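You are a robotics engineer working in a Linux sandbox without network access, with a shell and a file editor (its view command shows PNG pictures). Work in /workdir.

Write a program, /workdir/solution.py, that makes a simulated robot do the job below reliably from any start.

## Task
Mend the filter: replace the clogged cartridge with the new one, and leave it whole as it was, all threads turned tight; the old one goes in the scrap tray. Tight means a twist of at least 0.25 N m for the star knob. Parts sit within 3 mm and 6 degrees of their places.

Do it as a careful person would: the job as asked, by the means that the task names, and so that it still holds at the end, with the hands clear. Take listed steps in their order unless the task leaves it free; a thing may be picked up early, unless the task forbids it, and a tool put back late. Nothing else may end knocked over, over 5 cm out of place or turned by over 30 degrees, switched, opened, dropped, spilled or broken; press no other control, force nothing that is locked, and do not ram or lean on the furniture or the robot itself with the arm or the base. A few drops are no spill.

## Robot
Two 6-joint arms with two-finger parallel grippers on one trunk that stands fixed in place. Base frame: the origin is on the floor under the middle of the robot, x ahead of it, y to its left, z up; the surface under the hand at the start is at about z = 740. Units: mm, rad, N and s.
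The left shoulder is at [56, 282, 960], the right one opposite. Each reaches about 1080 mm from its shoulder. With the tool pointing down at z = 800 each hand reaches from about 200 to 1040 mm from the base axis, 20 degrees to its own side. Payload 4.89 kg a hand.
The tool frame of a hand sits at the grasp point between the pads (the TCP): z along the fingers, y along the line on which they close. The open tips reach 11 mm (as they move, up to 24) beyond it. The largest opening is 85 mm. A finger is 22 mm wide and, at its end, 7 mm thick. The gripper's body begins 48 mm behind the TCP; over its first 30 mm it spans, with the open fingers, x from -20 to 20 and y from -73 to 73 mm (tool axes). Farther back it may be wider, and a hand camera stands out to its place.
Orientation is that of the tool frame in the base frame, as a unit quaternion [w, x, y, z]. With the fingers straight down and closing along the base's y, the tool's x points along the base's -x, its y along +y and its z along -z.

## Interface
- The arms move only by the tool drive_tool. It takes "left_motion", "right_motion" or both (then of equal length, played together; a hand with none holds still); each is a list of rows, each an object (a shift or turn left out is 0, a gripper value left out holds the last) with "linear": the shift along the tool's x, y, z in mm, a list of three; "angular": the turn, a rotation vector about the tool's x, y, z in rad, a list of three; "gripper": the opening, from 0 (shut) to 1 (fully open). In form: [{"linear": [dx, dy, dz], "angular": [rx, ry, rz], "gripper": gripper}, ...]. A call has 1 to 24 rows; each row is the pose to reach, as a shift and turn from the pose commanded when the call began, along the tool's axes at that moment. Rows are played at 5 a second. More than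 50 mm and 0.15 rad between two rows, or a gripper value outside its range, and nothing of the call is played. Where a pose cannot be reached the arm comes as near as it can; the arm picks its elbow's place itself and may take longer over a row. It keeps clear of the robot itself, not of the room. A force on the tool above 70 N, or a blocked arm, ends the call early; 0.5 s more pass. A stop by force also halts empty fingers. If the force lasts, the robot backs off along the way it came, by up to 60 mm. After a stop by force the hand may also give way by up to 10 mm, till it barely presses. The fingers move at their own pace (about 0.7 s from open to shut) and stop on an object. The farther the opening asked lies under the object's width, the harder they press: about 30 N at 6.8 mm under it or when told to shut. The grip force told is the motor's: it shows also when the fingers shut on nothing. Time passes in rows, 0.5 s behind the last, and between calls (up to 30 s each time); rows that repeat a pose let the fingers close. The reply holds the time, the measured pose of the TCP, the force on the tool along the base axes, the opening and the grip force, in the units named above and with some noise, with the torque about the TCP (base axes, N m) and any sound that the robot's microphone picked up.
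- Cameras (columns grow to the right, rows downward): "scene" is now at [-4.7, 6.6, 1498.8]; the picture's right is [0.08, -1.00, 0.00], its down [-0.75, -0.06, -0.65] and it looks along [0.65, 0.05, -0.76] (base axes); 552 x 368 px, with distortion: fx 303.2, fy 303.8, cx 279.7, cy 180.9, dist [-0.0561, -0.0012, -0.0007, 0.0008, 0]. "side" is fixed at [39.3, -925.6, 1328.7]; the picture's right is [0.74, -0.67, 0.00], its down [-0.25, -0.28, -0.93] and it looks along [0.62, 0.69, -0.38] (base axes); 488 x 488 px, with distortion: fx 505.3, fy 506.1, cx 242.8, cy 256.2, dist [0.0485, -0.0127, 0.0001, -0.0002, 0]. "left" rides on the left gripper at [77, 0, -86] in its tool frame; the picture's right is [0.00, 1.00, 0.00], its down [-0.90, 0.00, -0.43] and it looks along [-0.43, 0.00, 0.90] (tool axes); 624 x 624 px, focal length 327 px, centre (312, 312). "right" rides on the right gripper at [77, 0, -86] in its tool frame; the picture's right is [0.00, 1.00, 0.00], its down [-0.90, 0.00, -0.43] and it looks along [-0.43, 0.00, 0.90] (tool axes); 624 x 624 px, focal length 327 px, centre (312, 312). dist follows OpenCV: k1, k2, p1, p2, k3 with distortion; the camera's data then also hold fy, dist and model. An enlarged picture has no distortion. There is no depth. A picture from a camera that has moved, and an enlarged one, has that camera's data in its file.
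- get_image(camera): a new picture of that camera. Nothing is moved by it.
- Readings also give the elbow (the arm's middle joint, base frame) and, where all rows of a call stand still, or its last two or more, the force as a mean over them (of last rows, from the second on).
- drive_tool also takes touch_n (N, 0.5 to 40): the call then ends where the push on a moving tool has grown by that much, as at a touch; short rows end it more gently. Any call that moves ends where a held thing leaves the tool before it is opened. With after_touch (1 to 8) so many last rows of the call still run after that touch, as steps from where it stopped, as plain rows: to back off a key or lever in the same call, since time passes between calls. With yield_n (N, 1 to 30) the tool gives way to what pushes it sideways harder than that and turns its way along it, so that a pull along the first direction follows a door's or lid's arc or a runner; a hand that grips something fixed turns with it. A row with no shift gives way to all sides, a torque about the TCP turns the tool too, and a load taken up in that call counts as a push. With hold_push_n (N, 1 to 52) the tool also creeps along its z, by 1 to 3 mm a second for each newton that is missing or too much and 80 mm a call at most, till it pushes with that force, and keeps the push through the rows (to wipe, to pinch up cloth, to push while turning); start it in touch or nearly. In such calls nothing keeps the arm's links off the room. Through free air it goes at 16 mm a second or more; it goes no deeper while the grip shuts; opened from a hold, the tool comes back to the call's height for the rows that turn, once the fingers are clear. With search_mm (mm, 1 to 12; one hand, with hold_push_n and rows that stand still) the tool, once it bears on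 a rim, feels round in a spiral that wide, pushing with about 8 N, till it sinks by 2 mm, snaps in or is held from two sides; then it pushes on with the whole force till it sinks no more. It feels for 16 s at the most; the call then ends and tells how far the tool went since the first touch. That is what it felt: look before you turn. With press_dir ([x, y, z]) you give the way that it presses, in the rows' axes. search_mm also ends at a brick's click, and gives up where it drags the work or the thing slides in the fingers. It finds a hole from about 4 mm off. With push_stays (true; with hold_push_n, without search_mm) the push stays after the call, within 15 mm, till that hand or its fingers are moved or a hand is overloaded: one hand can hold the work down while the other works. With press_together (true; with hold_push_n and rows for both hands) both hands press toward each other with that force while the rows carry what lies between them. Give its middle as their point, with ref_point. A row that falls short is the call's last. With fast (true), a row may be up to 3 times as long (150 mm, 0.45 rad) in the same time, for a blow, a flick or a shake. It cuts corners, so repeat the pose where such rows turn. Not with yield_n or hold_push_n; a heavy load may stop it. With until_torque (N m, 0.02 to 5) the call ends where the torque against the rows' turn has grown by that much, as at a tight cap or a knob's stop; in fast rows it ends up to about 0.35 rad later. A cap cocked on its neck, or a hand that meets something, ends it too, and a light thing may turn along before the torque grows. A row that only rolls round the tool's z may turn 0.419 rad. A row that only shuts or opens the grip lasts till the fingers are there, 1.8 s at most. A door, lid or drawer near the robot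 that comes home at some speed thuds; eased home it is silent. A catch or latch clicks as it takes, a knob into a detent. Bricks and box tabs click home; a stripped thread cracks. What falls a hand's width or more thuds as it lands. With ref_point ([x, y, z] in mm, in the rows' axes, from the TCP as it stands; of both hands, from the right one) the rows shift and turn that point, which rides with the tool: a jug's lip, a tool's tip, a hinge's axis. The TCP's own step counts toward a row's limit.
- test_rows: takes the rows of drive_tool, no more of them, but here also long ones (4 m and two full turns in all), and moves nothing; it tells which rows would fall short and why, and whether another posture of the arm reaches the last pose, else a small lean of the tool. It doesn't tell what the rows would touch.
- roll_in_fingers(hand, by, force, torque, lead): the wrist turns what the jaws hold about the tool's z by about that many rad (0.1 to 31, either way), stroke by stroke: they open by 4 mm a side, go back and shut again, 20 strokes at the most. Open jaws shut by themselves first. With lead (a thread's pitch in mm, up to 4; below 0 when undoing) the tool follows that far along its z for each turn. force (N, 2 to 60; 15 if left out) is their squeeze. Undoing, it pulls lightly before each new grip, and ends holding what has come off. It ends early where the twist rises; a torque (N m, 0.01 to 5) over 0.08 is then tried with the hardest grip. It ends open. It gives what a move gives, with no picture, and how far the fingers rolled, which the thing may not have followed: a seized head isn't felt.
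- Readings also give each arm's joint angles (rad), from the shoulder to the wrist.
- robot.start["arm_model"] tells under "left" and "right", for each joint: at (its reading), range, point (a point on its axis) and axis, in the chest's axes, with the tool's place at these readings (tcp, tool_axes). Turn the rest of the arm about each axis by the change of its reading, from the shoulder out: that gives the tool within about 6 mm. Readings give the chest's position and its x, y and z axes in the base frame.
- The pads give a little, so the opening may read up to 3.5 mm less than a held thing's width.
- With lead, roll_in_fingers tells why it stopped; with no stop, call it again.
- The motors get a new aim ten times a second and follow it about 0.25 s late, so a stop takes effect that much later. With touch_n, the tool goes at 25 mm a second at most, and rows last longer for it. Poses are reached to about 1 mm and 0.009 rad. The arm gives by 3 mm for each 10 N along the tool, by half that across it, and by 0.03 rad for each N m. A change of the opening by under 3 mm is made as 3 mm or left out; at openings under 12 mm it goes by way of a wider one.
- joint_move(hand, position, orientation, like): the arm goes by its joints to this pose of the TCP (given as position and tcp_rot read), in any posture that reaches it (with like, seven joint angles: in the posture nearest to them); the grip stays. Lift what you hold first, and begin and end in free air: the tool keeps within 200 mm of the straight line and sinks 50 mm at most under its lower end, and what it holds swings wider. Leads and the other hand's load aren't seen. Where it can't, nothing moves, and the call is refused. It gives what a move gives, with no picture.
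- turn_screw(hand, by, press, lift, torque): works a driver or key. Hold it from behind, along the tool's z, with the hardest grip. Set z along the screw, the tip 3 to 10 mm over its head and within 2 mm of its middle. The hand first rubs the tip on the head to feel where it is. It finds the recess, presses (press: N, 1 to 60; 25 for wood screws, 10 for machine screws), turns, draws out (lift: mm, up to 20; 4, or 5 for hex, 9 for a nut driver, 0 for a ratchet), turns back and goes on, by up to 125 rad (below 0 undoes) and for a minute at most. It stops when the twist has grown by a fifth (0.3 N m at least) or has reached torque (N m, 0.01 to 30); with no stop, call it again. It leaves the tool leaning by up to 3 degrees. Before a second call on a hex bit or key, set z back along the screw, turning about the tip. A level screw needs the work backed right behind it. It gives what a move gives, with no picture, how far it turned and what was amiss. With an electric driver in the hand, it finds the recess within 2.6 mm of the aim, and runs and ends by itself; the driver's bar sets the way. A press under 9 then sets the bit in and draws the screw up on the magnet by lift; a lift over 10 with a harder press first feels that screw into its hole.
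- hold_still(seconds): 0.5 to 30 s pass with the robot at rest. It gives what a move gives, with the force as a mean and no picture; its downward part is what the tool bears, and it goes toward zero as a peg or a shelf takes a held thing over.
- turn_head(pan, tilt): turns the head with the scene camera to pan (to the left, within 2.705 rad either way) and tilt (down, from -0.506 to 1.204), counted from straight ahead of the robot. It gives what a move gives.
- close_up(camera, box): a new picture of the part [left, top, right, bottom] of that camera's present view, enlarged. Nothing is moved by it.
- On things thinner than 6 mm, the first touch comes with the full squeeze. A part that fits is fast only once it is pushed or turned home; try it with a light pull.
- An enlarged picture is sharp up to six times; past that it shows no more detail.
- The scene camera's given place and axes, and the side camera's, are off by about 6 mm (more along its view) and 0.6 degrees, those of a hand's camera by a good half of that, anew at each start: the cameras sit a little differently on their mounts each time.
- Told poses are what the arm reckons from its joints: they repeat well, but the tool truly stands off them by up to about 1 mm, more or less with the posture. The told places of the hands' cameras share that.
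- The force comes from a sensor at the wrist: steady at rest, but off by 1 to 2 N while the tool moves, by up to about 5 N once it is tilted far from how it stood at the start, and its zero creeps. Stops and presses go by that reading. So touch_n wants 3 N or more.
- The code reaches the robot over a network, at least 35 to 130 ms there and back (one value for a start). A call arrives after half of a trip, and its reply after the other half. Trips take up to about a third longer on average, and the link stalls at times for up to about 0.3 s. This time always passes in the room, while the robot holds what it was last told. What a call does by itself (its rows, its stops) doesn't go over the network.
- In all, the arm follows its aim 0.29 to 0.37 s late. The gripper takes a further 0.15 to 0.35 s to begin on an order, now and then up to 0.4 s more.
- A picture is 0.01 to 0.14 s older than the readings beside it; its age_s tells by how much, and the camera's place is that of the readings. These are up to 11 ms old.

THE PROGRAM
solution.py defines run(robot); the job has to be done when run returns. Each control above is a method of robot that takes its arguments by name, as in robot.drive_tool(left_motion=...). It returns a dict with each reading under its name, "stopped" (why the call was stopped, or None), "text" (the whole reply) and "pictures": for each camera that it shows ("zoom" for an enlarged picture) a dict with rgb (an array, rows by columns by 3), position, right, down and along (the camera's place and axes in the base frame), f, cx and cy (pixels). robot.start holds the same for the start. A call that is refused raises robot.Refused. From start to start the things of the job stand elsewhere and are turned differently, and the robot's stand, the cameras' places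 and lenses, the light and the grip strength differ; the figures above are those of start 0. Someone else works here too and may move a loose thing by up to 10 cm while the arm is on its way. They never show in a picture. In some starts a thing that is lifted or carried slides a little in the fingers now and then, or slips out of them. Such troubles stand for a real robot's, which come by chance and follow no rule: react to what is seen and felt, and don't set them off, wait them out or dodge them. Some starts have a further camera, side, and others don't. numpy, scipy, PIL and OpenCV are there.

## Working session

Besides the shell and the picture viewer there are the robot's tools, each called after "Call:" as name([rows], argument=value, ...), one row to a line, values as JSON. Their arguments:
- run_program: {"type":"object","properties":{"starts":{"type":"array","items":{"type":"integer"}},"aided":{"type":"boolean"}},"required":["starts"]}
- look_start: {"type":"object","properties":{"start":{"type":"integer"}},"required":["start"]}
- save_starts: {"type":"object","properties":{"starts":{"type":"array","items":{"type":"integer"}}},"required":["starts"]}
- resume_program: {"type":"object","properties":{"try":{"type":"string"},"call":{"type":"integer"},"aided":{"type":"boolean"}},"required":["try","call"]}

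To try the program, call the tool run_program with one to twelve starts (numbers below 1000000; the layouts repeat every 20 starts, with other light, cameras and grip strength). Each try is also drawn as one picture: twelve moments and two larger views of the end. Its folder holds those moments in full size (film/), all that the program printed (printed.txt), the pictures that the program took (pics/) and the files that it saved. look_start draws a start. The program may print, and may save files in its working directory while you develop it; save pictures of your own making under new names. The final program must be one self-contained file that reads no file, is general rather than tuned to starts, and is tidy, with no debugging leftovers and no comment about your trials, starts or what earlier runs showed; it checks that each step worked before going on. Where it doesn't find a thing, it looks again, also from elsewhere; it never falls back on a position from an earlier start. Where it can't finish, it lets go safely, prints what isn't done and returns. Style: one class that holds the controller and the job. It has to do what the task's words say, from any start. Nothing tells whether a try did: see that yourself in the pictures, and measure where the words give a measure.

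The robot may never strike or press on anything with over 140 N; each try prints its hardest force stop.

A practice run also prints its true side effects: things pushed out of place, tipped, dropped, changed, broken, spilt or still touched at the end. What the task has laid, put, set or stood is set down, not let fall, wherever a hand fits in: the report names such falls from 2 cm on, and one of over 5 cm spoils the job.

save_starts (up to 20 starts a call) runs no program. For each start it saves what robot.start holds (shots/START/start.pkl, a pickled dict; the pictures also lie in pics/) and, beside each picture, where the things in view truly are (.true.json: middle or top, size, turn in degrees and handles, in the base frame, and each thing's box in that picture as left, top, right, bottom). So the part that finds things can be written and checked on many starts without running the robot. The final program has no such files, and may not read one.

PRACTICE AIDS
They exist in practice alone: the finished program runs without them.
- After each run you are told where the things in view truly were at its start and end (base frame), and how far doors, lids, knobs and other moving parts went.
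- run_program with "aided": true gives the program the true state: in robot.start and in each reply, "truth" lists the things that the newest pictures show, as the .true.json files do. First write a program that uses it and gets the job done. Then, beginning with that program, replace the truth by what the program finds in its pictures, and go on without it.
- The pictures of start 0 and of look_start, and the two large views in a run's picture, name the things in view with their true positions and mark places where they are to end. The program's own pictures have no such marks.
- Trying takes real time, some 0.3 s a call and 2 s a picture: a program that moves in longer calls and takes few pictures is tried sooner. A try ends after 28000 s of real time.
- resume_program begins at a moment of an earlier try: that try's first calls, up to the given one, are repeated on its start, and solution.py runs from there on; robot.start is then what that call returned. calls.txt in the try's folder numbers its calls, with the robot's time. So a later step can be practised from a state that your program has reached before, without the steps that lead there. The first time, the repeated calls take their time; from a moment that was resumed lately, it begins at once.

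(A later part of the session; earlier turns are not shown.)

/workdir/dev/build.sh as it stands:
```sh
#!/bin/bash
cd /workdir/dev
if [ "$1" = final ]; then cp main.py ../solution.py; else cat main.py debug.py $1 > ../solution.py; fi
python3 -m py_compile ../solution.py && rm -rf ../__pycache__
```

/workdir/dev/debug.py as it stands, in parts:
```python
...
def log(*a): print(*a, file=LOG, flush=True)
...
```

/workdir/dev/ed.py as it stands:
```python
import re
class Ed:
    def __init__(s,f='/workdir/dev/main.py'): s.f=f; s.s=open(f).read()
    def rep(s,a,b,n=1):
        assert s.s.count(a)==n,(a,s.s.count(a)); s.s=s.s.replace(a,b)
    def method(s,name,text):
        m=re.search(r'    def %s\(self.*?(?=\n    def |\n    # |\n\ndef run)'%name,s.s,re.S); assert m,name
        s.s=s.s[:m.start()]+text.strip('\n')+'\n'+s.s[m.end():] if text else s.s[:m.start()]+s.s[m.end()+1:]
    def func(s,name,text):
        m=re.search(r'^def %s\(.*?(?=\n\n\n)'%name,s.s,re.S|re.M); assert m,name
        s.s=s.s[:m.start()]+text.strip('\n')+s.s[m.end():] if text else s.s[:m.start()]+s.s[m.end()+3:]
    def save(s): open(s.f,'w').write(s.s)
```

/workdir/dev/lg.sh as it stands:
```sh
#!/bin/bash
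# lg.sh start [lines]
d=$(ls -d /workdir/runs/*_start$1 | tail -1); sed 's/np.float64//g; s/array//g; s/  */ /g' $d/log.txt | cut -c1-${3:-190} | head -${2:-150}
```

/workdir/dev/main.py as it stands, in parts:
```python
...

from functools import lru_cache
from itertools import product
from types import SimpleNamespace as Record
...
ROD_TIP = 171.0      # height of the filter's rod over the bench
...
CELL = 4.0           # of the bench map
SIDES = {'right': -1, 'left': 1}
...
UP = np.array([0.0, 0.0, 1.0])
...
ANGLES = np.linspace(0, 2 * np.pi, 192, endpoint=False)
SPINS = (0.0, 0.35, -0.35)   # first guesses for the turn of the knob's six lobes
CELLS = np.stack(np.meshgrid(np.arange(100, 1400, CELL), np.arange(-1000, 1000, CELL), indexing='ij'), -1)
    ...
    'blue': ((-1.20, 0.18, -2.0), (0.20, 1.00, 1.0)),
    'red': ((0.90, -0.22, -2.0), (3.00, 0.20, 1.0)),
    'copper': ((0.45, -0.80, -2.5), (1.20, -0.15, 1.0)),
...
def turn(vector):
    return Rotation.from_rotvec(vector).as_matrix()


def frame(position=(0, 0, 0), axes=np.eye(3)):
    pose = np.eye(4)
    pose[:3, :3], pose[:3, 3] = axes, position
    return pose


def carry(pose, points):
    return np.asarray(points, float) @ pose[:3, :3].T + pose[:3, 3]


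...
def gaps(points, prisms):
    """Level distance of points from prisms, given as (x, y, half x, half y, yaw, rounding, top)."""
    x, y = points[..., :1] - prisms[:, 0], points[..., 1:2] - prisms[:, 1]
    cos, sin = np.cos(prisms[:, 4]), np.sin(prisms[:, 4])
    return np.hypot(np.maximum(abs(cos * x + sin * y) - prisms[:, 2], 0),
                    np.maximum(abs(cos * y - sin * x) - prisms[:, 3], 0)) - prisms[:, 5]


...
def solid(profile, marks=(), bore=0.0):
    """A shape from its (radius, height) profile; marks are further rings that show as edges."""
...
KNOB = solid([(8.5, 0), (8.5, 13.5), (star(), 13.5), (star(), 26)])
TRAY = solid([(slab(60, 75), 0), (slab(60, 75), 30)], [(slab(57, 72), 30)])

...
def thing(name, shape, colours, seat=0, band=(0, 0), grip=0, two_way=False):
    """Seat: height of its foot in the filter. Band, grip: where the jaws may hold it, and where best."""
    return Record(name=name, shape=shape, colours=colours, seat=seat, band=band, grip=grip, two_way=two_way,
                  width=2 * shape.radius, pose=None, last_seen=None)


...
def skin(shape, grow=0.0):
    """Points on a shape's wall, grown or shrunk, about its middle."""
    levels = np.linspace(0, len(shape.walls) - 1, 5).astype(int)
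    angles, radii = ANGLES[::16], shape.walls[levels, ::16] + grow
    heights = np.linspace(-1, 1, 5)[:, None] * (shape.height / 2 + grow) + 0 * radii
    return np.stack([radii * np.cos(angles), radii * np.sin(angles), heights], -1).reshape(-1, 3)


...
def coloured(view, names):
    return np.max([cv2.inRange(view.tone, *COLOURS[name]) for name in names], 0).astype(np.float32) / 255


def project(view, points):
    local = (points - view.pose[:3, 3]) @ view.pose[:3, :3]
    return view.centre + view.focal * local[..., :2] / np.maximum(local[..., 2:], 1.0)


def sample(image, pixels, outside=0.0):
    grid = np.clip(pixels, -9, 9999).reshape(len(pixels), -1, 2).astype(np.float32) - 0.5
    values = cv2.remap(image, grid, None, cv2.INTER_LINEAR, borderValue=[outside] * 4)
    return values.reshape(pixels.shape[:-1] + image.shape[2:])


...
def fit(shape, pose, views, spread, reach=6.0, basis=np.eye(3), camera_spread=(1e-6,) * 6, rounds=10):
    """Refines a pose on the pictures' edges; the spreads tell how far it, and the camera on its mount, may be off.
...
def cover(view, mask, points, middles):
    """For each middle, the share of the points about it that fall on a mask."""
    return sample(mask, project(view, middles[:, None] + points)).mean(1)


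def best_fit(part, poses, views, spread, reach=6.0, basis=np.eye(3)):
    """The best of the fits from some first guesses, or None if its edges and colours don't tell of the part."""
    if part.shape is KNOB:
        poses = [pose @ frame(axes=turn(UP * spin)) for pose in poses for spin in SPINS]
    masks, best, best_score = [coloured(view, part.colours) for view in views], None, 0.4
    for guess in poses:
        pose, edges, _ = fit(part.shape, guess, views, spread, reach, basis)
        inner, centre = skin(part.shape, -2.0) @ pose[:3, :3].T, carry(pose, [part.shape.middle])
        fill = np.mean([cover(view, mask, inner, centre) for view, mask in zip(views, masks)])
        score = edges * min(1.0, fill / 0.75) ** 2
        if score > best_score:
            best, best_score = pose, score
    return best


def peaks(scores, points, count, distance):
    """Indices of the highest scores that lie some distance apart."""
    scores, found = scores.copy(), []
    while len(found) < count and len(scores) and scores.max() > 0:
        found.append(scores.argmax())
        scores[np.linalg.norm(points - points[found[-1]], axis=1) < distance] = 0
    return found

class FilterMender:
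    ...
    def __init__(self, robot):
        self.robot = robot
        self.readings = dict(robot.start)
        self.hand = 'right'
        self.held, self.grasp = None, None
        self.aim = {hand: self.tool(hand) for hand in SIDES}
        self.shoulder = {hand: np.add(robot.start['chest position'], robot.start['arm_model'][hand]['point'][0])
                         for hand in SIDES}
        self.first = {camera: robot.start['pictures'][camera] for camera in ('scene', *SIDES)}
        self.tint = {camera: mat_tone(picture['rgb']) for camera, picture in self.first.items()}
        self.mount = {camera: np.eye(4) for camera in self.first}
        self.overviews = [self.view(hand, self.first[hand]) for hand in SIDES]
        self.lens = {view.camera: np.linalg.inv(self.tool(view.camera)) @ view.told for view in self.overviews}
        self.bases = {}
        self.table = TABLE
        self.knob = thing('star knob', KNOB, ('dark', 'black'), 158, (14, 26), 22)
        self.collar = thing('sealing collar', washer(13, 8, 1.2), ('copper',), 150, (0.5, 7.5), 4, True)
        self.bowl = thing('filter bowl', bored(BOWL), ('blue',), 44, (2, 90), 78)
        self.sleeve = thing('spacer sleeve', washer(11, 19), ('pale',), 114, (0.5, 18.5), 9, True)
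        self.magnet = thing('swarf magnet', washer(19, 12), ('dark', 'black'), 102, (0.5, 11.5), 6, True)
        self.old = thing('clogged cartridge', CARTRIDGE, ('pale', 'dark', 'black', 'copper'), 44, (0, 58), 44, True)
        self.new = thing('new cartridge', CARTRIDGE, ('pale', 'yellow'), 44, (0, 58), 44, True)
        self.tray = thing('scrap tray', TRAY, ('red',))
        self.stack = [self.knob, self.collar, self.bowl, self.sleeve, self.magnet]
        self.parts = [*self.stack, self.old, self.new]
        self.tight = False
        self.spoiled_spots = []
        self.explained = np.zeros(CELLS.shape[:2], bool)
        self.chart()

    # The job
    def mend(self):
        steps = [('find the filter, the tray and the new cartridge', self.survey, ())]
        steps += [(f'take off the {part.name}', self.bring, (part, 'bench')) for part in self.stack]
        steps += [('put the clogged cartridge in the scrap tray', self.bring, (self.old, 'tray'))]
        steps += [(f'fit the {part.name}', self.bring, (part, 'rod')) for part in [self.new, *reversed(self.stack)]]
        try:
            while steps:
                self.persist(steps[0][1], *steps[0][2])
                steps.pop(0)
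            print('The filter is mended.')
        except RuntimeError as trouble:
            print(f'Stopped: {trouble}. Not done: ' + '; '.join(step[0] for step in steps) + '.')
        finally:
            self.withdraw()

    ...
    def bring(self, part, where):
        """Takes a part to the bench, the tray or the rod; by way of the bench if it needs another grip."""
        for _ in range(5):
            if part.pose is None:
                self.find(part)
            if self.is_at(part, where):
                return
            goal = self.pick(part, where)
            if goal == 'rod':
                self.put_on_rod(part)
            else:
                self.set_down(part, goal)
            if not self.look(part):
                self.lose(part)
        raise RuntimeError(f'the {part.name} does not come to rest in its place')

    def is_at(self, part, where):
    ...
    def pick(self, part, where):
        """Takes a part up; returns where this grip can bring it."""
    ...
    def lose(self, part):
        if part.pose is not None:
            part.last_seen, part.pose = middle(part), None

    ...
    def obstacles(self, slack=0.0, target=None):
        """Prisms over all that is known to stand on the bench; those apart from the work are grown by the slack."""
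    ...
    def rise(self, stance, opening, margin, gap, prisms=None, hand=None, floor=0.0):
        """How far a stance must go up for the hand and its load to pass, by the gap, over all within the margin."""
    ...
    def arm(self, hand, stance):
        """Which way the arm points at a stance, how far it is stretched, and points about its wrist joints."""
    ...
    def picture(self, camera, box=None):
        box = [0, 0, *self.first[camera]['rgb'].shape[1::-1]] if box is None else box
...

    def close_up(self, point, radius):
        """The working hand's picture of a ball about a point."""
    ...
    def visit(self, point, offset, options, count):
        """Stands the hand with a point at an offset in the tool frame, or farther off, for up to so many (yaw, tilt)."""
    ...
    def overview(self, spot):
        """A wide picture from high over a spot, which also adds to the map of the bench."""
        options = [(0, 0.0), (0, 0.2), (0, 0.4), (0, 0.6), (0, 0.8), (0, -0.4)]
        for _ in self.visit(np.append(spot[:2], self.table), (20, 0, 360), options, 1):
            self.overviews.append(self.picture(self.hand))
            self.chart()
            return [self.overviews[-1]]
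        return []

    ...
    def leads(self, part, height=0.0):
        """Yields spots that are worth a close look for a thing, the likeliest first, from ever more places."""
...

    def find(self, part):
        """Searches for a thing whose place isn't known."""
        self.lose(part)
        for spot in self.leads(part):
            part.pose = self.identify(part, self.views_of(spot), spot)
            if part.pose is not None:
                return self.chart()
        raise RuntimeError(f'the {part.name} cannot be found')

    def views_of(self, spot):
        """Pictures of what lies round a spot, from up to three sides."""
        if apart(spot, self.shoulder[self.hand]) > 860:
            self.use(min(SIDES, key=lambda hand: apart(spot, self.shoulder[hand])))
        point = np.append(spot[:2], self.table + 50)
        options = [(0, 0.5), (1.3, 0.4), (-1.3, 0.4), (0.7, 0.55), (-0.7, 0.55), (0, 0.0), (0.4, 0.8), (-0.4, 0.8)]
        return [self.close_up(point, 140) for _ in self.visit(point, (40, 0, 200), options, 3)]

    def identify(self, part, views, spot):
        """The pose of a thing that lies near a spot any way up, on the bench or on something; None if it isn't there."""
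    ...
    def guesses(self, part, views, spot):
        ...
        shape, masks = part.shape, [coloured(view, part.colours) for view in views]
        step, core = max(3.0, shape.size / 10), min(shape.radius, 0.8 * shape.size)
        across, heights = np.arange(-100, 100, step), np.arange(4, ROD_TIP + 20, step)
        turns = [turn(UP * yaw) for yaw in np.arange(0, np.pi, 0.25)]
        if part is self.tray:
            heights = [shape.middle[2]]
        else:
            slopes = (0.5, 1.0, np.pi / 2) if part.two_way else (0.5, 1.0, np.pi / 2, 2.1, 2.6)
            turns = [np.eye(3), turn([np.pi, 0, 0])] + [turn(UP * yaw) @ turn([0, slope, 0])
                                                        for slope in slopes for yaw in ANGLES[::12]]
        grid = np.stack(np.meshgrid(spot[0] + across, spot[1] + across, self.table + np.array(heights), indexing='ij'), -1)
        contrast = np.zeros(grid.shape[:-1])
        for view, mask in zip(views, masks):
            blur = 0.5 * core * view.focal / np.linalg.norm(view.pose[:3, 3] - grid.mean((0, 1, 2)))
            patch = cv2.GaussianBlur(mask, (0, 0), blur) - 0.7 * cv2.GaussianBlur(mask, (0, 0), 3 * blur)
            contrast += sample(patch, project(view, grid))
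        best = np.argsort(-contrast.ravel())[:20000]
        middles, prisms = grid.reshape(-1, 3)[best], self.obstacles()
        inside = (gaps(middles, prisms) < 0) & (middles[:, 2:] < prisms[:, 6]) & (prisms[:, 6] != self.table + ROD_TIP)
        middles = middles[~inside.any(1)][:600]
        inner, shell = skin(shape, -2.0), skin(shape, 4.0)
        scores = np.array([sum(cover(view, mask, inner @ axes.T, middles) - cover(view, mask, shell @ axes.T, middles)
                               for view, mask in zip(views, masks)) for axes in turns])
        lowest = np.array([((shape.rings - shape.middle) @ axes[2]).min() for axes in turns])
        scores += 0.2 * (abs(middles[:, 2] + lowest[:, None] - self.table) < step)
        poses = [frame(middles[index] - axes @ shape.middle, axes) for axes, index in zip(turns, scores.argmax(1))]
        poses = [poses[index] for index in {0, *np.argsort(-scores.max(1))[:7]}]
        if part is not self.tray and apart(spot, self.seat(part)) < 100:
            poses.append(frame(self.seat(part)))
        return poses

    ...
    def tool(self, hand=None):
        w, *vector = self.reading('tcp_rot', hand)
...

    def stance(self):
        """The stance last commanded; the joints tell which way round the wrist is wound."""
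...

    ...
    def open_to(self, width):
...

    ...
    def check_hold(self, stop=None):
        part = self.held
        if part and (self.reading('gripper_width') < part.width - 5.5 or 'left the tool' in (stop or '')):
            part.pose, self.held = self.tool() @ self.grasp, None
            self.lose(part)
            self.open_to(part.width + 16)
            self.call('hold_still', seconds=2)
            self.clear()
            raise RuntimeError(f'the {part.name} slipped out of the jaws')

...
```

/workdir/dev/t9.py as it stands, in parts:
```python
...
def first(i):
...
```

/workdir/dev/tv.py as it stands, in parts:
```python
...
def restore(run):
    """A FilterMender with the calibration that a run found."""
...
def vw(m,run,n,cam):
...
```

```bash
cd /workdir/dev; cp main.py main_v2.py; python3 - <<'E'
from ed import Ed
e=Ed()
e.rep("from functools import lru_cache\n","from collections import deque\nfrom functools import lru_cache\n")
e.rep("'red': ((0.90, -0.22, -2.0), (3.00, 0.20, 1.0)),","'red': ((0.90, -0.70, -2.5), (3.00, 0.30, 1.0)),")
e.func('slab','''
def slab(half_x, half_y, corner=0.0):
    """Radii of a rectangle with rounded corners."""
    cos, sin, x, y = abs(np.cos(ANGLES)), abs(np.sin(ANGLES)), half_x - corner, half_y - corner
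    sharp = 1 / np.maximum(cos / half_x, sin / half_y)
    rounded = x * cos + y * sin + np.sqrt(np.maximum(corner ** 2 - (x * sin - y * cos) ** 2, 0))
    return np.where((sharp * cos > x) & (sharp * sin > y), rounded, sharp)
''')
e.rep("TRAY = solid([(slab(60, 75), 0), (slab(60, 75), 30)], [(slab(57, 72), 30)])","TRAY = solid([(slab(60, 75, 9), 0), (slab(60, 75, 9), 30)], [(slab(57.5, 72.5, 6.5), 30)])")
e.func('best_fit','''
def best_fit(part, poses, views, spread, reach=6.0, basis=np.eye(3)):
    """The best of the fits from some first guesses, or None if its edges and colours don't tell of the part."""
    masks = [coloured(view, part.colours) for view in views]

    def ranked(guesses, rounds):
        fits = []
        for guess in guesses:
            pose, edges, _ = fit(part.shape, guess, views, spread, reach, basis, rounds=rounds)
            inner, centre = skin(part.shape, -2.0) @ pose[:3, :3].T, carry(pose, [part.shape.middle])
            fill = np.mean([cover(view, mask, inner, centre) for view, mask in zip(views, masks)])
            fits.append(Record(pose=pose, score=edges * min(1.0, fill / 0.75) ** 2))
        return sorted(fits, key=lambda result: -result.score)

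    for keep, rounds in ((12, 4), (4, 10)):
        if len(poses) > keep:
            poses = [result.pose for result in ranked(poses, rounds)[:keep]]
    if part.shape is KNOB:
        poses = [pose @ frame(axes=turn(UP * spin)) for pose in poses for spin in SPINS]
    best = ranked(poses, 10)[0]
    return best.pose if best.score > 0.4 else None
''')
e.rep("""        self.overviews = [self.view(hand, self.first[hand]) for hand in SIDES]
""","""        self.overviews = deque((self.view(hand, self.first[hand]) for hand in SIDES), maxlen=6)
""")
e.rep("""        self.explained = np.zeros(CELLS.shape[:2], bool)
        self.chart()
""","""        self.safe = np.zeros(CELLS.shape[:2], bool)
        self.chart(self.overviews)
""")
e.rep("""            self.overviews.append(self.picture(self.hand))
            self.chart()
            return [self.overviews[-1]]
""","""            views = [self.picture(self.hand)]
            self.overviews.extend(views)
            self.chart(views)
            return views
""")
e.method('chart','''
    def chart(self, views=()):
        """Maps the bare mat. Behind the bench's front edge, all that is neither mat nor known counts as tall."""
        points = np.insert(CELLS, 2, self.table, -1)
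        for view in views:
            self.safe |= sample(cv2.medianBlur(coloured(view, ['mat']), 5), project(view, points)) > 0.9
        for prism in self.obstacles():
            self.safe |= gaps(CELLS, prism[None])[..., 0] < 6
        other = cv2.morphologyEx(np.uint8(~self.safe), cv2.MORPH_OPEN, np.ones((9, 9), np.uint8))
        tall = other & np.maximum.accumulate(1 - other, 0)
        self.room = CELL * cv2.distanceTransform(1 - tall, cv2.DIST_L2, 5)
        self.margin = CELL * cv2.distanceTransform(1 - other, cv2.DIST_L2, 5)
''')
e.rep("""        inside = (gaps(middles, prisms) < 0) & (middles[:, 2:] < prisms[:, 6]) & (prisms[:, 6] != self.table + ROD_TIP)
        middles = middles[~inside.any(1)][:600]
""","""        inside = (gaps(middles, prisms) < 0) & (middles[:, 2:] < prisms[:, 6]) & (prisms[:, 6] != self.table + ROD_TIP)
        middles = middles[~inside.any(1) | (part is self.tray)][:600]
""")
e.rep("""        poses = [poses[index] for index in {0, *np.argsort(-scores.max(1))[:7]}]
""","")
e.rep("""            turns = [np.eye(3), turn([np.pi, 0, 0])] + [turn(UP * yaw) @ turn([0, slope, 0])
                                                        for slope in slopes for yaw in ANGLES[::12]]
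""","""            turns = [np.eye(3), turn([np.pi, 0, 0])]
            turns += [turn(UP * yaw) @ turn([0, slope, 0]) for slope in slopes for yaw in ANGLES[::12]]
""")
e.method('find','''
    def find(self, part):
        """Searches for a thing whose place isn't known; a second round looks from other sides."""
        self.lose(part)
        for swing in (0.0, 0.5):
            for spot in self.leads(part):
                part.pose = self.identify(part, self.views_of(spot, swing), spot)
                if part.pose is not None:
                    return self.chart()
        raise LookupError(f'the {part.name} cannot be found')
''')
e.rep("def views_of(self, spot):","def views_of(self, spot, swing=0.0):")
e.rep("""        return [self.close_up(point, 140) for _ in self.visit(point, (40, 0, 200), options, 3)]""",
"""        options = [(yaw + swing, tilt - swing / 3) for yaw, tilt in options]
        return [self.close_up(point, 140) for _ in self.visit(point, (40, 0, 200), options, 3)]""")
e.rep("""        except RuntimeError as trouble:
            print(f'Stopped""","""        except (RuntimeError, LookupError) as trouble:
            print(f'Stopped""")
e.rep("width=2 * shape.radius, pose=None, last_seen=None)","width=2 * shape.radius, pose=None, last_seen=None, fell=False)")
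e.rep("""            part.pose, self.held = self.tool() @ self.grasp, None
            self.lose(part)
""","""            part.pose, part.fell, self.held = self.tool() @ self.grasp, True, None
            self.lose(part)
""")
e.rep("""            if self.is_at(part, where):
                return
            goal = self.pick(part, where)
""","""            if self.is_at(part, where) and (where == 'bench' or not part.fell):
                return
            part.fell = False
            goal = self.pick(part, where)
""")
e.save()
E
cat > t18.py <<'E'
from tv import *
import time
R='022_start5'; m=restore(R); m.hand='right'; m.table=m.bases['right'][2,3]
for p in m.stack[:4]: p.pose=None
V=[vw(m,R,n,'right') for n in (119,121,124)]
for part in (m.sleeve,m.knob,m.collar,m.new,m.old):
    t=time.time(); p=m.identify(part,V,np.array([644,-208,751.]))
    print(part.name,None if p is None else (carry(p,part.shape.middle),p[:3,2],fit(part.shape,p,V,(1,1,1,.01,.01,.1),2)[1]),round(time.time()-t,1))
E
python3 t18.py
```

```text
spacer sleeve (array([ 644.73, -208.09,  752.63]), array([0.97, 0.24, 0.02]), np.float64(0.6041066312373636)) 4.6
star knob (array([ 645.17, -150.23,  754.44]), array([0., 0., 1.]), np.float64(0.7250561044557999)) 5.5
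sealing collar (array([ 677.93, -279.65,  745.44]), array([0., 0., 1.]), np.float64(0.6272353373605463)) 4.3
new cartridge None 4.8
clogged cartridge None 5.3
```

```bash
cd /workdir/dev; cat > x_drop.py <<'E'
def experiment(m):
    rng = np.random.default_rng(int(abs(m.robot.start['left_position'][0] * 10 + m.robot.start['right_position'][1] * 70)) + 1)
    names = [p.name for p in m.parts]
    todo = list(rng.choice(names, 3, replace=False)); log('DROPS', todo)
    orig = m.travel
    def travel(goal):
        if m.held and m.held.name in todo:
            todo.remove(m.held.name); name = m.held.name
            s = m.stance(); mid = s + rng.uniform(0.3, 0.9) * (goal - s); mid[2] = max(s[2], goal[2])
            mid[4] = rng.choice([-1.0, -0.7, 0.8]) if abs(s[4]) < 0.2 else -0.7
            while m.rise(mid, 85, 20., 14.) > 0: mid[2] += 10
            if m.arm(m.hand, mid).reaches:
                orig(mid); log('  DROP', name, m.stance())
                m.open_to(85); m.check_hold('left the tool')
        return orig(goal)
    m.travel = travel
    m.mend()
E
./build.sh x_drop.py
```

```text
(no output)
```

Call:
run_program(starts=[0,1,3,4,5,12,14,15,17,19], aided=true)

```text
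start 0: the program ran to its end; ended at 1028 s after 357 calls; force stops 0; side effects: none; picture: runs/023_start0/film.png
truly, at the start (base frame, mm): new cartridge middle [509.0, -194.0, 769.0], turned -63.0 degrees; filter bowl middle [690.0, -50.0, 837.0], turned -90.0 degrees; sealing collar middle [690.0, -50.0, 894.0], turned -90.0 degrees; star knob middle [690.0, -50.0, 911.0], turned -90.0 degrees; scrap top [720.0, 230.0, 744.0], turned -90.0 degrees; scrap tray middle [720.0, 230.0, 755.0], turned -90.0 degrees
truly, at the end (base frame, mm): new cartridge middle [691.0, -50.0, 813.0], turned -46.0 degrees; filter bowl middle [690.0, -50.0, 837.0], turned -72.0 degrees; sealing collar middle [690.0, -51.0, 894.0], turned -89.0 degrees; star knob middle [997.0, 109.0, 755.0], turned -174.0 degrees; clogged cartridge middle [721.0, 230.0, 773.0], turned -67.0 degrees; scrap top [720.0, 230.0, 744.0], turned -90.0 degrees
Stopped: no hand can get at the star knob. Not done: fit the star knob.

start 1: the program ran to its end; ended at 857 s after 273 calls; force stops 0; side effects: none; picture: runs/023_start1/film.png
truly, at the start (base frame, mm): new cartridge middle [704.0, -72.0, 769.0], turned 140.0 degrees; filter bowl middle [790.0, 50.0, 837.0], turned -90.0 degrees; sealing collar middle [790.0, 50.0, 894.0], turned -90.0 degrees; star knob middle [790.0, 50.0, 911.0], turned -90.0 degrees; scrap top [820.0, 330.0, 744.0], turned -90.0 degrees
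truly, at the end (base frame, mm): new cartridge middle [790.0, 50.0, 813.0], turned 142.0 degrees; filter bowl middle [790.0, 50.0, 837.0], turned -91.0 degrees; sealing collar middle [790.0, 50.0, 894.0], turned -92.0 degrees; star knob middle [790.0, 50.0, 911.0], turned 59.0 degrees; clogged cartridge middle [821.0, 330.0, 773.0], turned -71.0 degrees; scrap top [820.0, 330.0, 744.0], turned -90.0 degrees
The filter is mended.

start 3: the program ran to its end; ended at 938 s after 295 calls; force stops 0; side effects: none; picture: runs/023_start3/film.png
truly, at the start (base frame, mm): new cartridge middle [551.0, 43.0, 769.0], turned 83.0 degrees; filter bowl middle [740.0, 50.0, 837.0], turned -90.0 degrees; sealing collar middle [740.0, 50.0, 894.0], turned -90.0 degrees; star knob middle [740.0, 50.0, 911.0], turned -90.0 degrees; scrap top [770.0, 330.0, 744.0], turned -90.0 degrees; scrap tray middle [770.0, 330.0, 755.0], turned -90.0 degrees
truly, at the end (base frame, mm): new cartridge middle [740.0, 50.0, 813.0], turned 90.0 degrees; filter bowl middle [740.0, 50.0, 837.0], turned -91.0 degrees; sealing collar middle [740.0, 50.0, 894.0], turned -92.0 degrees; star knob middle [740.0, 50.0, 911.0], turned 52.0 degrees; clogged cartridge middle [771.0, 330.0, 773.0], turned -68.0 degrees; scrap top [770.0, 330.0, 744.0], turned -90.0 degrees
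The filter is mended.

start 4: the program ran to its end; ended at 481 s after 135 calls; force stops 0; side effects: none; picture: runs/023_start4/film.png
truly, at the start (base frame, mm): new cartridge middle [527.0, -139.0, 769.0], turned 143.0 degrees; filter bowl middle [640.0, 0.0, 837.0], turned -90.0 degrees; sealing collar middle [640.0, 0.0, 894.0], turned -90.0 degrees; star knob middle [640.0, 0.0, 911.0], turned -90.0 degrees; scrap top [670.0, 280.0, 744.0], turned -90.0 degrees; scrap tray middle [670.0, 280.0, 755.0], turned -90.0 degrees; leaflet middle [802.0, -367.0, 873.0], turned -99.0 degrees
truly, at the end (base frame, mm): new cartridge middle [527.0, -139.0, 769.0], turned 143.0 degrees; swarf magnet middle [640.0, -1.0, 848.0], turned -90.0 degrees; spacer sleeve middle [398.0, 198.0, 751.0], turned 86.0 degrees; filter bowl middle [517.0, -280.0, 793.0], turned -113.0 degrees; sealing collar middle [517.0, 121.0, 744.0], turned -95.0 degrees; star knob middle [485.0, -8.0, 753.0], turned -24.0 degrees; clogged cartridge middle [640.0, -1.0, 813.0], turned -90.0 degrees; scrap top [670.0, 280.0, 744.0], turned -90.0 degrees
Stopped: the arm fell short. Not done: take off the spacer sleeve; take off the swarf magnet; put the clogged cartridge in the scrap tray; fit the new cartridge; fit the swarf magnet; fit the spacer sleeve; fit the filter bowl; fit the sealing collar; fit the star knob.

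start 5: the program ran to its end; ended at 600 s after 178 calls; force stops 0; side effects: none; picture: runs/023_start5/film.png
truly, at the start (base frame, mm): new cartridge middle [805.0, -36.0, 769.0], turned -149.0 degrees; filter bowl middle [790.0, -150.0, 837.0], turned -90.0 degrees; sealing collar middle [790.0, -150.0, 894.0], turned -90.0 degrees; star knob middle [790.0, -150.0, 911.0], turned -90.0 degrees; scrap top [820.0, 130.0, 744.0], turned -90.0 degrees
truly, at the end (base frame, mm): new cartridge middle [805.0, -36.0, 769.0], turned -149.0 degrees; swarf magnet middle [790.0, -150.0, 848.0], turned -90.0 degrees; spacer sleeve middle [668.0, -197.0, 751.0], turned 134.0 degrees; filter bowl middle [660.0, -7.0, 793.0], turned -78.0 degrees; sealing collar middle [676.0, -279.0, 744.0], turned -104.0 degrees; star knob middle [645.0, -151.0, 753.0], turned -19.0 degrees; clogged cartridge middle [790.0, -150.0, 813.0], turned -90.0 degrees; scrap top [820.0, 130.0, 744.0], turned -90.0 degrees
Stopped: no hand can get at the spacer sleeve. Not done: take off the spacer sleeve; take off the swarf magnet; put the clogged cartridge in the scrap tray; fit the new cartridge; fit the swarf magnet; fit the spacer sleeve; fit the filter bowl; fit the sealing collar; fit the star knob.

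start 12: the program ran to its end; ended at 1180 s after 391 calls; force stops 0; side effects: none; picture: runs/023_start12/film.png
truly, at the start (base frame, mm): new cartridge middle [467.0, -34.0, 769.0], turned -175.0 degrees; filter bowl middle [640.0, 50.0, 837.0], turned -90.0 degrees; sealing collar middle [640.0, 50.0, 894.0], turned -90.0 degrees; star knob middle [640.0, 50.0, 911.0], turned -90.0 degrees; scrap top [670.0, 330.0, 744.0], turned -90.0 degrees; leaflet middle [753.0, -273.0, 873.0], turned -86.0 degrees; scrap tray middle [670.0, 330.0, 755.0], turned -90.0 degrees
truly, at the end (base frame, mm): new cartridge middle [640.0, 50.0, 813.0], turned -151.0 degrees; filter bowl middle [640.0, 50.0, 837.0], turned -89.0 degrees; sealing collar middle [640.0, 50.0, 894.0], turned -13.0 degrees; star knob middle [640.0, 50.0, 911.0], turned 57.0 degrees; clogged cartridge middle [670.0, 331.0, 773.0], turned -133.0 degrees; scrap top [670.0, 332.0, 744.0], turned -90.0 degrees
The filter is mended.

start 14: the program ran to its end; ended at 840 s after 253 calls; force stops 0; side effects: none; picture: runs/023_start14/film.png
truly, at the start (base frame, mm): new cartridge middle [556.0, -29.0, 769.0], turned -138.0 degrees; filter bowl middle [740.0, 0.0, 837.0], turned -90.0 degrees; sealing collar middle [740.0, 0.0, 894.0], turned -90.0 degrees; star knob middle [740.0, 0.0, 911.0], turned -90.0 degrees; scrap top [770.0, 280.0, 744.0], turned -90.0 degrees
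truly, at the end (base frame, mm): new cartridge middle [556.0, -29.0, 769.0], turned -138.0 degrees; filter bowl middle [740.0, 0.0, 837.0], turned -90.0 degrees; sealing collar middle [740.0, 0.0, 894.0], turned -90.0 degrees; star knob middle [638.0, 181.0, 753.0], turned -41.0 degrees; scrap top [770.0, 280.0, 744.0], turned -90.0 degrees
Stopped: the star knob cannot be found. Not done: take off the star knob; take off the sealing collar; take off the filter bowl; take off the spacer sleeve; take off the swarf magnet; put the clogged cartridge in the scrap tray; fit the new cartridge; fit the swarf magnet; fit the spacer sleeve; fit the filter bowl; fit the sealing collar; fit the star knob.

start 15: the program ran to its end; ended at 922 s after 300 calls; force stops 0; side effects: none; picture: runs/023_start15/film.png
truly, at the start (base frame, mm): new cartridge middle [625.0, -241.0, 769.0], turned 40.0 degrees; filter bowl middle [690.0, -50.0, 837.0], turned -90.0 degrees; sealing collar middle [690.0, -50.0, 894.0], turned -90.0 degrees; star knob middle [690.0, -50.0, 911.0], turned -90.0 degrees; scrap top [720.0, 230.0, 744.0], turned -90.0 degrees; scrap tray middle [720.0, 230.0, 755.0], turned -90.0 degrees
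truly, at the end (base frame, mm): new cartridge middle [690.0, -50.0, 813.0], turned 46.0 degrees; filter bowl middle [690.0, -50.0, 837.0], turned -83.0 degrees; sealing collar middle [690.0, -50.0, 894.0], turned -80.0 degrees; star knob middle [690.0, -50.0, 911.0], turned 56.0 degrees; clogged cartridge middle [722.0, 228.0, 773.0], turned -73.0 degrees; scrap top [732.0, 232.0, 744.0], turned -84.0 degrees
The filter is mended.

start 17: the program ran to its end; ended at 564 s after 157 calls; force stops 0; side effects: none; picture: runs/023_start17/film.png
truly, at the start (base frame, mm): new cartridge middle [717.0, -173.0, 769.0], turned -96.0 degrees; filter bowl middle [790.0, 0.0, 837.0], turned -90.0 degrees; sealing collar middle [790.0, 0.0, 894.0], turned -90.0 degrees; star knob middle [790.0, 0.0, 911.0], turned -90.0 degrees; scrap top [820.0, 280.0, 744.0], turned -90.0 degrees
truly, at the end (base frame, mm): new cartridge middle [716.0, -180.0, 769.0], turned -97.0 degrees; swarf magnet middle [790.0, 0.0, 848.0], turned -90.0 degrees; spacer sleeve middle [790.0, 0.0, 863.0], turned -90.0 degrees; filter bowl middle [767.0, -136.0, 770.0], turned 82.0 degrees; sealing collar middle [660.0, 121.0, 744.0], turned -78.0 degrees; star knob middle [644.0, -7.0, 753.0], turned -24.0 degrees; clogged cartridge middle [790.0, 0.0, 813.0], turned -90.0 degrees; scrap top [820.0, 280.0, 744.0], turned -90.0 degrees
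Stopped: no hand can get at the filter bowl. Not done: take off the filter bowl; take off the spacer sleeve; take off the swarf magnet; put the clogged cartridge in the scrap tray; fit the new cartridge; fit the swarf magnet; fit the spacer sleeve; fit the filter bowl; fit the sealing collar; fit the star knob.

start 19: the program ran to its end; ended at 1029 s after 343 calls; force stops 0; side effects: of spacer on the floor; picture: runs/023_start19/film.png
truly, at the start (base frame, mm): new cartridge middle [646.0, -39.0, 769.0], turned 141.0 degrees; filter bowl middle [740.0, 50.0, 837.0], turned -90.0 degrees; sealing collar middle [740.0, 50.0, 894.0], turned -90.0 degrees; star knob middle [740.0, 50.0, 911.0], turned -90.0 degrees; scrap top [770.0, 330.0, 744.0], turned -90.0 degrees
truly, at the end (base frame, mm): new cartridge middle [646.0, -39.0, 769.0], turned 142.0 degrees; swarf magnet middle [740.0, 50.0, 848.0], turned -90.0 degrees; filter bowl middle [501.0, -43.0, 793.0], turned -110.0 degrees; sealing collar middle [631.0, 183.0, 744.0], turned -82.0 degrees; star knob middle [581.0, 70.0, 753.0], turned -21.0 degrees; clogged cartridge middle [740.0, 50.0, 813.0], turned -90.0 degrees; scrap top [770.0, 330.0, 744.0], turned -90.0 degrees
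Stopped: the spacer sleeve cannot be found. Not done: take off the spacer sleeve; take off the swarf magnet; put the clogged cartridge in the scrap tray; fit the new cartridge; fit the swarf magnet; fit the spacer sleeve; fit the filter bowl; fit the sealing collar; fit the star knob.
```

```bash
cd /workdir/dev; for k in 0 4 5; do echo "=== $k"; ./lg.sh $k 500 175 | awk '/DROP |FAIL/{f=1} f' | grep -v -E 'touch row' | grep -v -E 'fit .* 1 OK .*tilt 0' | head -34; done
```

```text
=== 0
 DROP star knob [645.58 -52.07 968.15 1.66 -1. ]
 FAIL set_down the star knob slipped out of the jaws n 68
 recover t 346.1 n 68 left
bring star knob bench t 346.1 n 68 left
 find star knob t 346.1 n 68 left
 views_of [ 584. -136. 755.12] 0.0 t 353.8 n 72 left
 fit star knob 3 NONE edges 0.39 fill 0.84 [ 585.35 -128.4 756.96] lean 2.794 err [2.35 3.6 3.96] tilt 180 n 79 cpu 4.0
 views_of [648.39 -68.23 958.6 ] 0.0 t 366.7 n 79 left
 fit star knob 3 OK edges 0.75 fill 0.97 [ 584. -132.15 741.18] lean 0.011 err [ 1. -0.15 -11.82] tilt 180 n 86 cpu 4.1
bring sealing collar bench t 386.4 n 86 left
 plan sealing collar bench -> ('left', ([691.51, -50.16, 917.56, -0.47, 0. ]), (42.0), 'bench') cpu 0.1
 set_down sealing collar bench t 405.2 n 93 left
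bring filter bowl bench t 418.3 n 101 left
 plan filter bowl bench -> ('left', ([691.51, -50.16, 872.12, -0.47, 0. ]), (84.0), 'bench') cpu 0.1
 set_down filter bowl bench t 431.6 n 108 left
 DROP filter bowl [ 577.19 85.09 1022.17 -0.35 0.8 ]
 FAIL set_down the filter bowl slipped out of the jaws n 114
 recover t 440.4 n 114 left
bring filter bowl bench t 440.4 n 114 left
 find filter bowl t 440.4 n 114 left
 views_of [584. 88. 795.12] 0.0 t 444.0 n 117 left
 fit filter bowl 3 OK edges 0.62 fill 1.00 [576.9 92.52 771.02] lean 1.578 err [0.9 0.52 1.02] tilt 90 n 124 cpu 5.9
 plan filter bowl bench -> ('left', ([550.26, 106.64, 778.32, -0.49, 0.7 ]), (84.0), 'bench') cpu 0.1
 fit filter bowl 1 OK edges 0.64 fill 1.00 [575.56 93.01 772.55] lean 1.573 err [-0.44 1.01 2.55] tilt 90 n 127 cpu 0.1
 set_down filter bowl bench t 475.7 n 130 left
 fit filter bowl 1 OK edges 0.69 fill 0.97 [576.67 92.49 892.25] lean 1.567 err [0.67 0.49 2.25] tilt 90 n 132 cpu 0.1
bring spacer sleeve bench t 491.9 n 138 left
 plan spacer sleeve bench -> ('left', ([691.51, -50.16, 881.81, -0.47, 0. ]), (38.0), 'bench') cpu 0.1
 set_down spacer sleeve bench t 504.5 n 145 left
bring swarf magnet bench t 518.2 n 153 left
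 plan swarf magnet bench -> ('left', ([691.51, -50.16, 868.38, -0.47, 0. ]), (54.0), 'bench') cpu 0.1
 set_down swarf magnet bench t 530.5 n 160 left
bring clogged cartridge tray t 544.2 n 168 left
 plan clogged cartridge tray -> ('left', ([688.4 , -48.59, 837.33, -0.47, 0.45]), (62.0), 'tray') cpu 0.4
=== 4
 DROP spacer sleeve [559.6 151.26 962.47 -0.23 0.8 ]
 FAIL set_down the spacer sleeve slipped out of the jaws n 113
 recover t 427.5 n 113 left
bring spacer sleeve bench t 427.5 n 113 left
 find spacer sleeve t 427.5 n 113 left
 views_of [400. 196. 750.7] 0.0 t 431.6 n 116 left
 fit spacer sleeve 3 OK edges 0.60 fill 1.00 [396.76 197.37 751.61] lean 1.551 err [-1.24 -0.63 0.61] tilt 90 n 123 cpu 3.7
 plan spacer sleeve bench -> ('right', ([380.6 , 198.58, 768.35, -0.07, 0.7 ]), (38.0), 'bench') cpu 0.1
 SHORT the arm fell short right [380.6 198.5 884.28 -0.08 0.7 ] -> [380.6 198.5 812.64 -0.08 0.7 ] at [380.5 198. 841.1 -0.08 0.7 ] joints [1.108, 0.707, 0.0, 1.688, 2.702, 2.
 FAIL bring the arm fell short n 128
 recover t 467.6 n 128 right
bring spacer sleeve bench t 467.6 n 128 right
 plan spacer sleeve bench -> ('right', ([380.6 , 198.58, 767.89, -0.07, 0.7 ]), (38.0), 'bench') cpu 0.1
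 SHORT the arm fell short right [380.5 198. 841.1 -0.08 0.7 ] -> [380.6 198.58 812.89 -0.07 0.7 ] at [380.5 198.1 841.1 -0.08 0.7 ] joints [1.108, 0.707, 0.0, 1.688, 2.704, 2.
 FAIL bring the arm fell short n 129
 recover t 468.6 n 129 right
bring spacer sleeve bench t 468.6 n 129 right
 plan spacer sleeve bench -> ('right', ([380.6 , 198.58, 767.89, -0.07, 0.7 ]), (38.0), 'bench') cpu 0.1
 SHORT the arm fell short right [380.5 198.1 841.1 -0.08 0.7 ] -> [380.6 198.58 812.89 -0.07 0.7 ] at [380.5 198.1 841.1 -0.08 0.7 ] joints [1.108, 0.707, 0.0, 1.688, 2.704, 2
 FAIL bring the arm fell short n 130
 recover t 469.6 n 130 right
bring spacer sleeve bench t 469.6 n 130 right
 plan spacer sleeve bench -> ('right', ([380.6 , 198.58, 767.89, -0.07, 0.7 ]), (38.0), 'bench') cpu 0.0
 SHORT the arm fell short right [380.5 198.1 841.1 -0.08 0.7 ] -> [380.6 198.58 812.89 -0.07 0.7 ] at [380.5 198.1 841.1 -0.08 0.7 ] joints [1.108, 0.707, 0.0, 1.688, 2.704, 2
 FAIL bring the arm fell short n 131
 recover t 470.6 n 131 right
bring spacer sleeve bench t 470.6 n 131 right
 plan spacer sleeve bench -> ('right', ([380.6 , 198.58, 767.89, -0.07, 0.7 ]), (38.0), 'bench') cpu 0.0
 SHORT the arm fell short right [380.5 198.1 841.1 -0.08 0.7 ] -> [380.6 198.58 812.89 -0.07 0.7 ] at [380.5 198.1 841.2 -0.08 0.7 ] joints [1.108, 0.707, 0.0, 1.688, 2.704, 2
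 FAIL bring the arm fell short n 132
 recover t 471.5 n 132 right
bring spacer sleeve bench t 471.5 n 132 right
 plan spacer sleeve bench -> ('right', ([380.6 , 198.58, 767.89, -0.07, 0.7 ]), (38.0), 'bench') cpu 0.0
 SHORT the arm fell short right [380.5 198.1 841.2 -0.08 0.7 ] -> [380.6 198.58 812.89 -0.07 0.7 ] at [380.5 198.1 841.1 -0.08 0.7 ] joints [1.108, 0.707, 0.0, 1.688, 2.702, 2
=== 5
 FAIL set_down the sealing collar slipped out of the jaws n 85
 recover t 374.1 n 85 right
bring sealing collar bench t 374.1 n 85 right
 find sealing collar t 374.1 n 85 right
 views_of [ 676. -280. 745.48] 0.0 t 377.7 n 88 right
 fit sealing collar 3 OK edges 0.66 fill 1.00 [ 676.98 -279.7 744.68] lean 0.024 err [ 0.98 -0.7 0.68] tilt 0 n 95 cpu 3.2
bring filter bowl bench t 390.2 n 95 right
 plan filter bowl bench -> ('right', ([ 790.5 , -150.96, 871.76, 0.18, 0. ]), (84.0), 'bench') cpu 0.1
 set_down filter bowl bench t 407.7 n 101 right
bring spacer sleeve bench t 421.0 n 109 right
 plan spacer sleeve bench -> ('right', ([ 790.5 , -150.96, 881.44, 0.18, 0. ]), (38.0), 'bench') cpu 0.1
 set_down spacer sleeve bench t 434.0 n 116 right
 DROP spacer sleeve [ 588.74 -221.97 963.78 0.11 -1. ]
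 FAIL set_down the spacer sleeve slipped out of the jaws n 122
 recover t 444.0 n 122 right
bring spacer sleeve bench t 444.0 n 122 right
 find spacer sleeve t 444.0 n 122 right
 views_of [ 664. -196. 750.98] 0.0 t 448.9 n 125 right
 fit spacer sleeve 3 OK edges 0.64 fill 1.00 [ 668.13 -198.38 752.17] lean 1.580 err [ 0.13 -1.38 1.17] tilt 90 n 132 cpu 3.5
 FAIL plan no hand can get at the spacer sleeve n 132
 recover t 461.6 n 132 right
bring spacer sleeve bench t 461.6 n 132 right
 find spacer sleeve t 461.6 n 132 right
 views_of [ 664. -196. 750.98] 0.0 t 474.0 n 134 right
 fit spacer sleeve 3 OK edges 0.62 fill 1.00 [ 668.06 -198.06 752.01] lean 1.558 err [ 0.06 -1.06 1.01] tilt 90 n 141 cpu 3.6
 FAIL plan no hand can get at the spacer sleeve n 141
 recover t 487.0 n 141 right
bring spacer sleeve bench t 487.0 n 141 right
 find spacer sleeve t 487.0 n 141 right
 views_of [ 664. -196. 750.98] 0.0 t 499.0 n 143 right
 fit spacer sleeve 3 OK edges 0.63 fill 1.00 [ 668.01 -197.94 752.02] lean 1.558 err [ 0.01 -0.94 1.02] tilt 90 n 150 cpu 3.6
 FAIL plan no hand can get at the spacer sleeve n 150
 recover t 512.1 n 150 right
bring spacer sleeve bench t 512.1 n 150 right
```

```bash
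cd /workdir/dev; grep -m1 SHORT ../runs/023_start4/log.txt | cut -c150-700; echo; ./lg.sh 0 500 175 | grep -A14 'bring star knob rod' | head -18;  for k in 14 17 19; do echo "=== $k"; ./lg.sh $k 500 175 | awk '/DROP |FAIL/{f=1} f' | grep -v -E 'touch row' | grep -v -E 'fit .* 1 OK .*tilt 0' | head -16; done
```

```text
] joints [1.108, 0.707, 0.0, 1.688, 2.702, 2.213, 1.079] top 875.3223104177115 ['right hand out of reach, approached as far as the arm can: row 5 (row 5: the arm would meet the other arm; short by 3.0 mm and 0.0 rad)']

bring star knob rod t 726.9 n 280 left
 plan star knob rod -> ('left', ([ 584. , -132.15, 765.98, -0.63, 0. ]), (56.8), 'rod') cpu 0.1
 fit star knob 1 OK edges 0.86 fill 0.97 [ 583.87 -131.5 742.79] lean 0.009 err [ 0.87 0.5 -10.21] tilt 180 n 284 cpu 0.1
 put_on_rod star knob t 739.5 n 287 left
 fit star knob 1 OK edges 0.79 fill 0.95 [692.71 -50.98 939.5 ] lean 0.017 err [ 1.71 0.02 -10.5 ] tilt 180 n 290 cpu 0.2
 fit star knob 1 OK edges 0.78 fill 0.95 [691.76 -49.73 933.05] lean 0.021 err [ 1.76 0.27 -9.95] tilt 179 n 293 cpu 0.2
 fit star knob 1 OK edges 0.76 fill 0.95 [691.61 -49.57 932.63] lean 0.019 err [ 1.61 0.43 -10.37] tilt 178 n 296 cpu 0.2
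 call 297 drive_tool {'touch_n': 8} t 754.3 [690.2 -49.6 936.4] F [-0.2, 0.1, 1.2] w 38.0 touch row 14 
 call 302 roll_in_fingers {'hand': 'left', 'force': 20, 'by': 31, 'lead': 1.25, 'torque': 0.5} t 831.2 [691.5 -50.9 929.2] F [-0.4, 0.0, -0.2] w 55.1 ingers rolled: 15.882;str
 call 303 roll_in_fingers {'hand': 'left', 'force': 20, 'by': 31, 'lead': 1.25, 'torque': 0.5} t 897.3 [692.1 -50.9 930.2] F [-0.3, 0.0, -0.2] w 55.1 ingers rolled: 15.708;str
 call 304 roll_in_fingers {'hand': 'left', 'force': 20, 'by': 31, 'lead': 1.25, 'torque': 0.5} t 916.2 [692.2 -50.3 927.5] F [-0.3, 0.4, 0.3] w 7.5 eard: thud;fingers rolled: 
 FAIL put_on_rod the star knob does not come tight n 306
 recover t 918.8 n 306 left
bring star knob rod t 918.8 n 306 left
 find star knob t 918.8 n 306 left
 views_of [1004. 108. 755.12] 0.0 t 922.0 n 309 left
 fit star knob 3 OK edges 0.66 fill 1.00 [998.47 109.31 755.99] lean 0.904 err [1.47 0.31 0.99] tilt 52 n 315 cpu 4.2
 FAIL plan no hand can get at the star knob n 315
=== 14
 DROP star knob [636.01 76.39 966.57 1.26 0.8 ]
 FAIL set_down the star knob slipped out of the jaws n 68
 recover t 344.1 n 68 left
bring star knob bench t 344.1 n 68 left
 find star knob t 344.1 n 68 left
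 views_of [636. 180. 754.] 0.0 t 349.9 n 71 left
 fit star knob 3 NONE edges 0.31 fill 0.89 [637.06 177.36 755.27] lean 0.886 err [-0.94 -3.64 2.27] tilt 180 n 78 cpu 3.5
 views_of [640.01 87.13 953.2 ] 0.0 t 362.8 n 78 left
 fit star knob 3 NONE edges 0.32 fill 0.90 [639.05 179.89 759.2 ] lean 2.514 err [ 1.05 -1.11 6.2 ] tilt 180 n 85 cpu 4.1
 views_of [632. 188. 754.] 0.0 t 393.3 n 88 left
 fit star knob 3 NONE edges 0.34 fill 0.82 [640.12 177.15 756.56] lean 2.639 err [ 2.12 -3.85 3.56] tilt 180 n 95 cpu 4.3
 views_of [739.72 1.27 740.71] 0.0 t 408.5 n 95 left
 fit star knob 3 NONE edges 0.27 fill 0.73 [715.61 44.76 756.93] lean 1.443 err [ 77.61 -136.24 3.93] tilt 180 n 102 cpu 4.4
 views_of [771.19 281.17 741. ] 0.0 t 427.7 n 102 left
 fit star knob 3 NONE edges 0.22 fill 0.33 [702.8 341.52 931.82] lean 2.589 err [ 64.8 160.52 178.82] tilt 180 n 109 cpu 4.2
 views_of [636. 180. 754.] 0.0 t 495.8 n 128 left
=== 17
 DROP filter bowl [ 631.64 -101.47 1020.32 0.29 -0.7 ]
 FAIL set_down the filter bowl slipped out of the jaws n 100
 recover t 404.1 n 100 right
bring filter bowl bench t 404.1 n 100 right
 find filter bowl t 404.1 n 100 right
 views_of [ 748. -136. 793.55] 0.0 t 407.5 n 103 right
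 fit filter bowl 3 OK edges 0.50 fill 0.98 [ 768.04 -136.8 770.2 ] lean 1.580 err [ 1.04 -0.8 0.2 ] tilt 90 n 110 cpu 5.4
 FAIL plan no hand can get at the filter bowl n 110
 recover t 420.2 n 110 right
bring filter bowl bench t 420.2 n 110 right
 find filter bowl t 420.2 n 110 right
 views_of [ 760. -136. 793.55] 0.0 t 432.9 n 112 right
 fit filter bowl 3 OK edges 0.50 fill 0.98 [ 767.95 -136.44 769.81] lean 1.579 err [ 0.95 -0.44 -0.19] tilt 90 n 119 cpu 5.9
 FAIL plan no hand can get at the filter bowl n 119
 recover t 445.2 n 119 right
bring filter bowl bench t 445.2 n 119 right
=== 19
 FAIL bring the filter bowl slipped out of the jaws n 94
 recover t 392.8 n 94 left
bring filter bowl bench t 392.8 n 94 left
 find filter bowl t 392.8 n 94 left
 views_of [738.78 51.82 927.16] 0.0 t 395.6 n 97 left
 fit filter bowl 3 OK edges 0.48 fill 0.98 [739.3 52.26 837.95] lean 0.003 err [-0.7 2.26 0.95] tilt 0 n 104 cpu 5.5
 plan filter bowl bench -> ('left', ([739.3 , 52.26, 871.36, -0.32, 0. ]), (84.0), 'bench') cpu 0.1
 set_down filter bowl bench t 428.7 n 110 left
 fit filter bowl 1 OK edges 0.64 fill 0.98 [739.68 52.72 988.93] lean 0.010 err [-1.32 1.72 1.93] tilt 1 n 112 cpu 0.1
bring spacer sleeve bench t 442.9 n 118 left
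 plan spacer sleeve bench -> ('left', ([739.04, 51.58, 881.04, -0.32, 0. ]), (38.0), 'bench') cpu 0.1
 set_down spacer sleeve bench t 455.7 n 125 left
 DROP spacer sleeve [691.34 -26.32 963.22 -0.44 0.8 ]
 FAIL set_down the spacer sleeve slipped out of the jaws n 131
 recover t 465.2 n 131 left
bring spacer sleeve bench t 465.2 n 131 left
```

```bash
cd /workdir/runs; python3 - <<'E'
import glob,re
n=0
for f in sorted(glob.glob('*/log.txt')):
    L=open(f).read().split('\n'); goal=''
    if not any('bring' in l for l in L): continue
    n+=1
    for i,l in enumerate(L):
        if l.startswith('bring'): goal=l.split(' t ')[0]
        if 'slipped' in l and not any('DROP' in x for x in L[i-3:i]):
            c=[x for x in L[i-2:i] if 'call' in x]; nx=[x for x in L[i:i+12] if ' fit ' in x]
            print(f.split('/')[0],goal[6:],'|',l.split()[1],re.search(r'\[.*?\]',c[-1])[0] if c else '', '->',re.sub(r'\s+',' ',' '.join(re.findall(r'fill \S+ (\[.*?\]).*(tilt \d+)',nx[0])[0])) if nx and 'tilt' in nx[0] else '')
print(n)
E
```

```text
020_start9 new cartridge rod | put_on_rod [ 621.4 -107.9  960. ] -> [ 622.09 -156.28 767.04] tilt 0
021_start18 sealing collar bench | set_down [564.8  24.4 830.1] -> [563.55 24.97 743.82] tilt 0
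022_start11 filter bowl bench | bring [689.4  -0.2 932. ] -> [689.84 -0.33 838.08] tilt 0
022_start12 filter bowl bench | bring [639.4  51.  956.6] -> [639.66 51.26 838.29] tilt 0
022_start5 spacer sleeve bench | set_down [ 575.9 -227.3  889.5] -> [ 644.92 -208.28 751.97] tilt 90
022_start8 new cartridge rod | put_on_rod [ 650.3 -246.4  929.8] -> [ 642.47 -274.33 769.2 ] tilt 0
022_start8 swarf magnet rod | put_on_rod [ 455.4 -128.9  890.7] -> [ 434.54 -130.55 746.07] tilt 0
023_start12 clogged cartridge tray | set_down [661.3 277.1 929.1] -> [642.87 200.02 762.97] tilt 90
023_start19 filter bowl bench | bring [739.3  51.8 960.3] -> [739.3 52.26 837.95] tilt 0
023_start5 sealing collar bench | set_down [ 677.1 -279.   851.2] -> [ 676.98 -279.7 744.68] tilt 0
27
```

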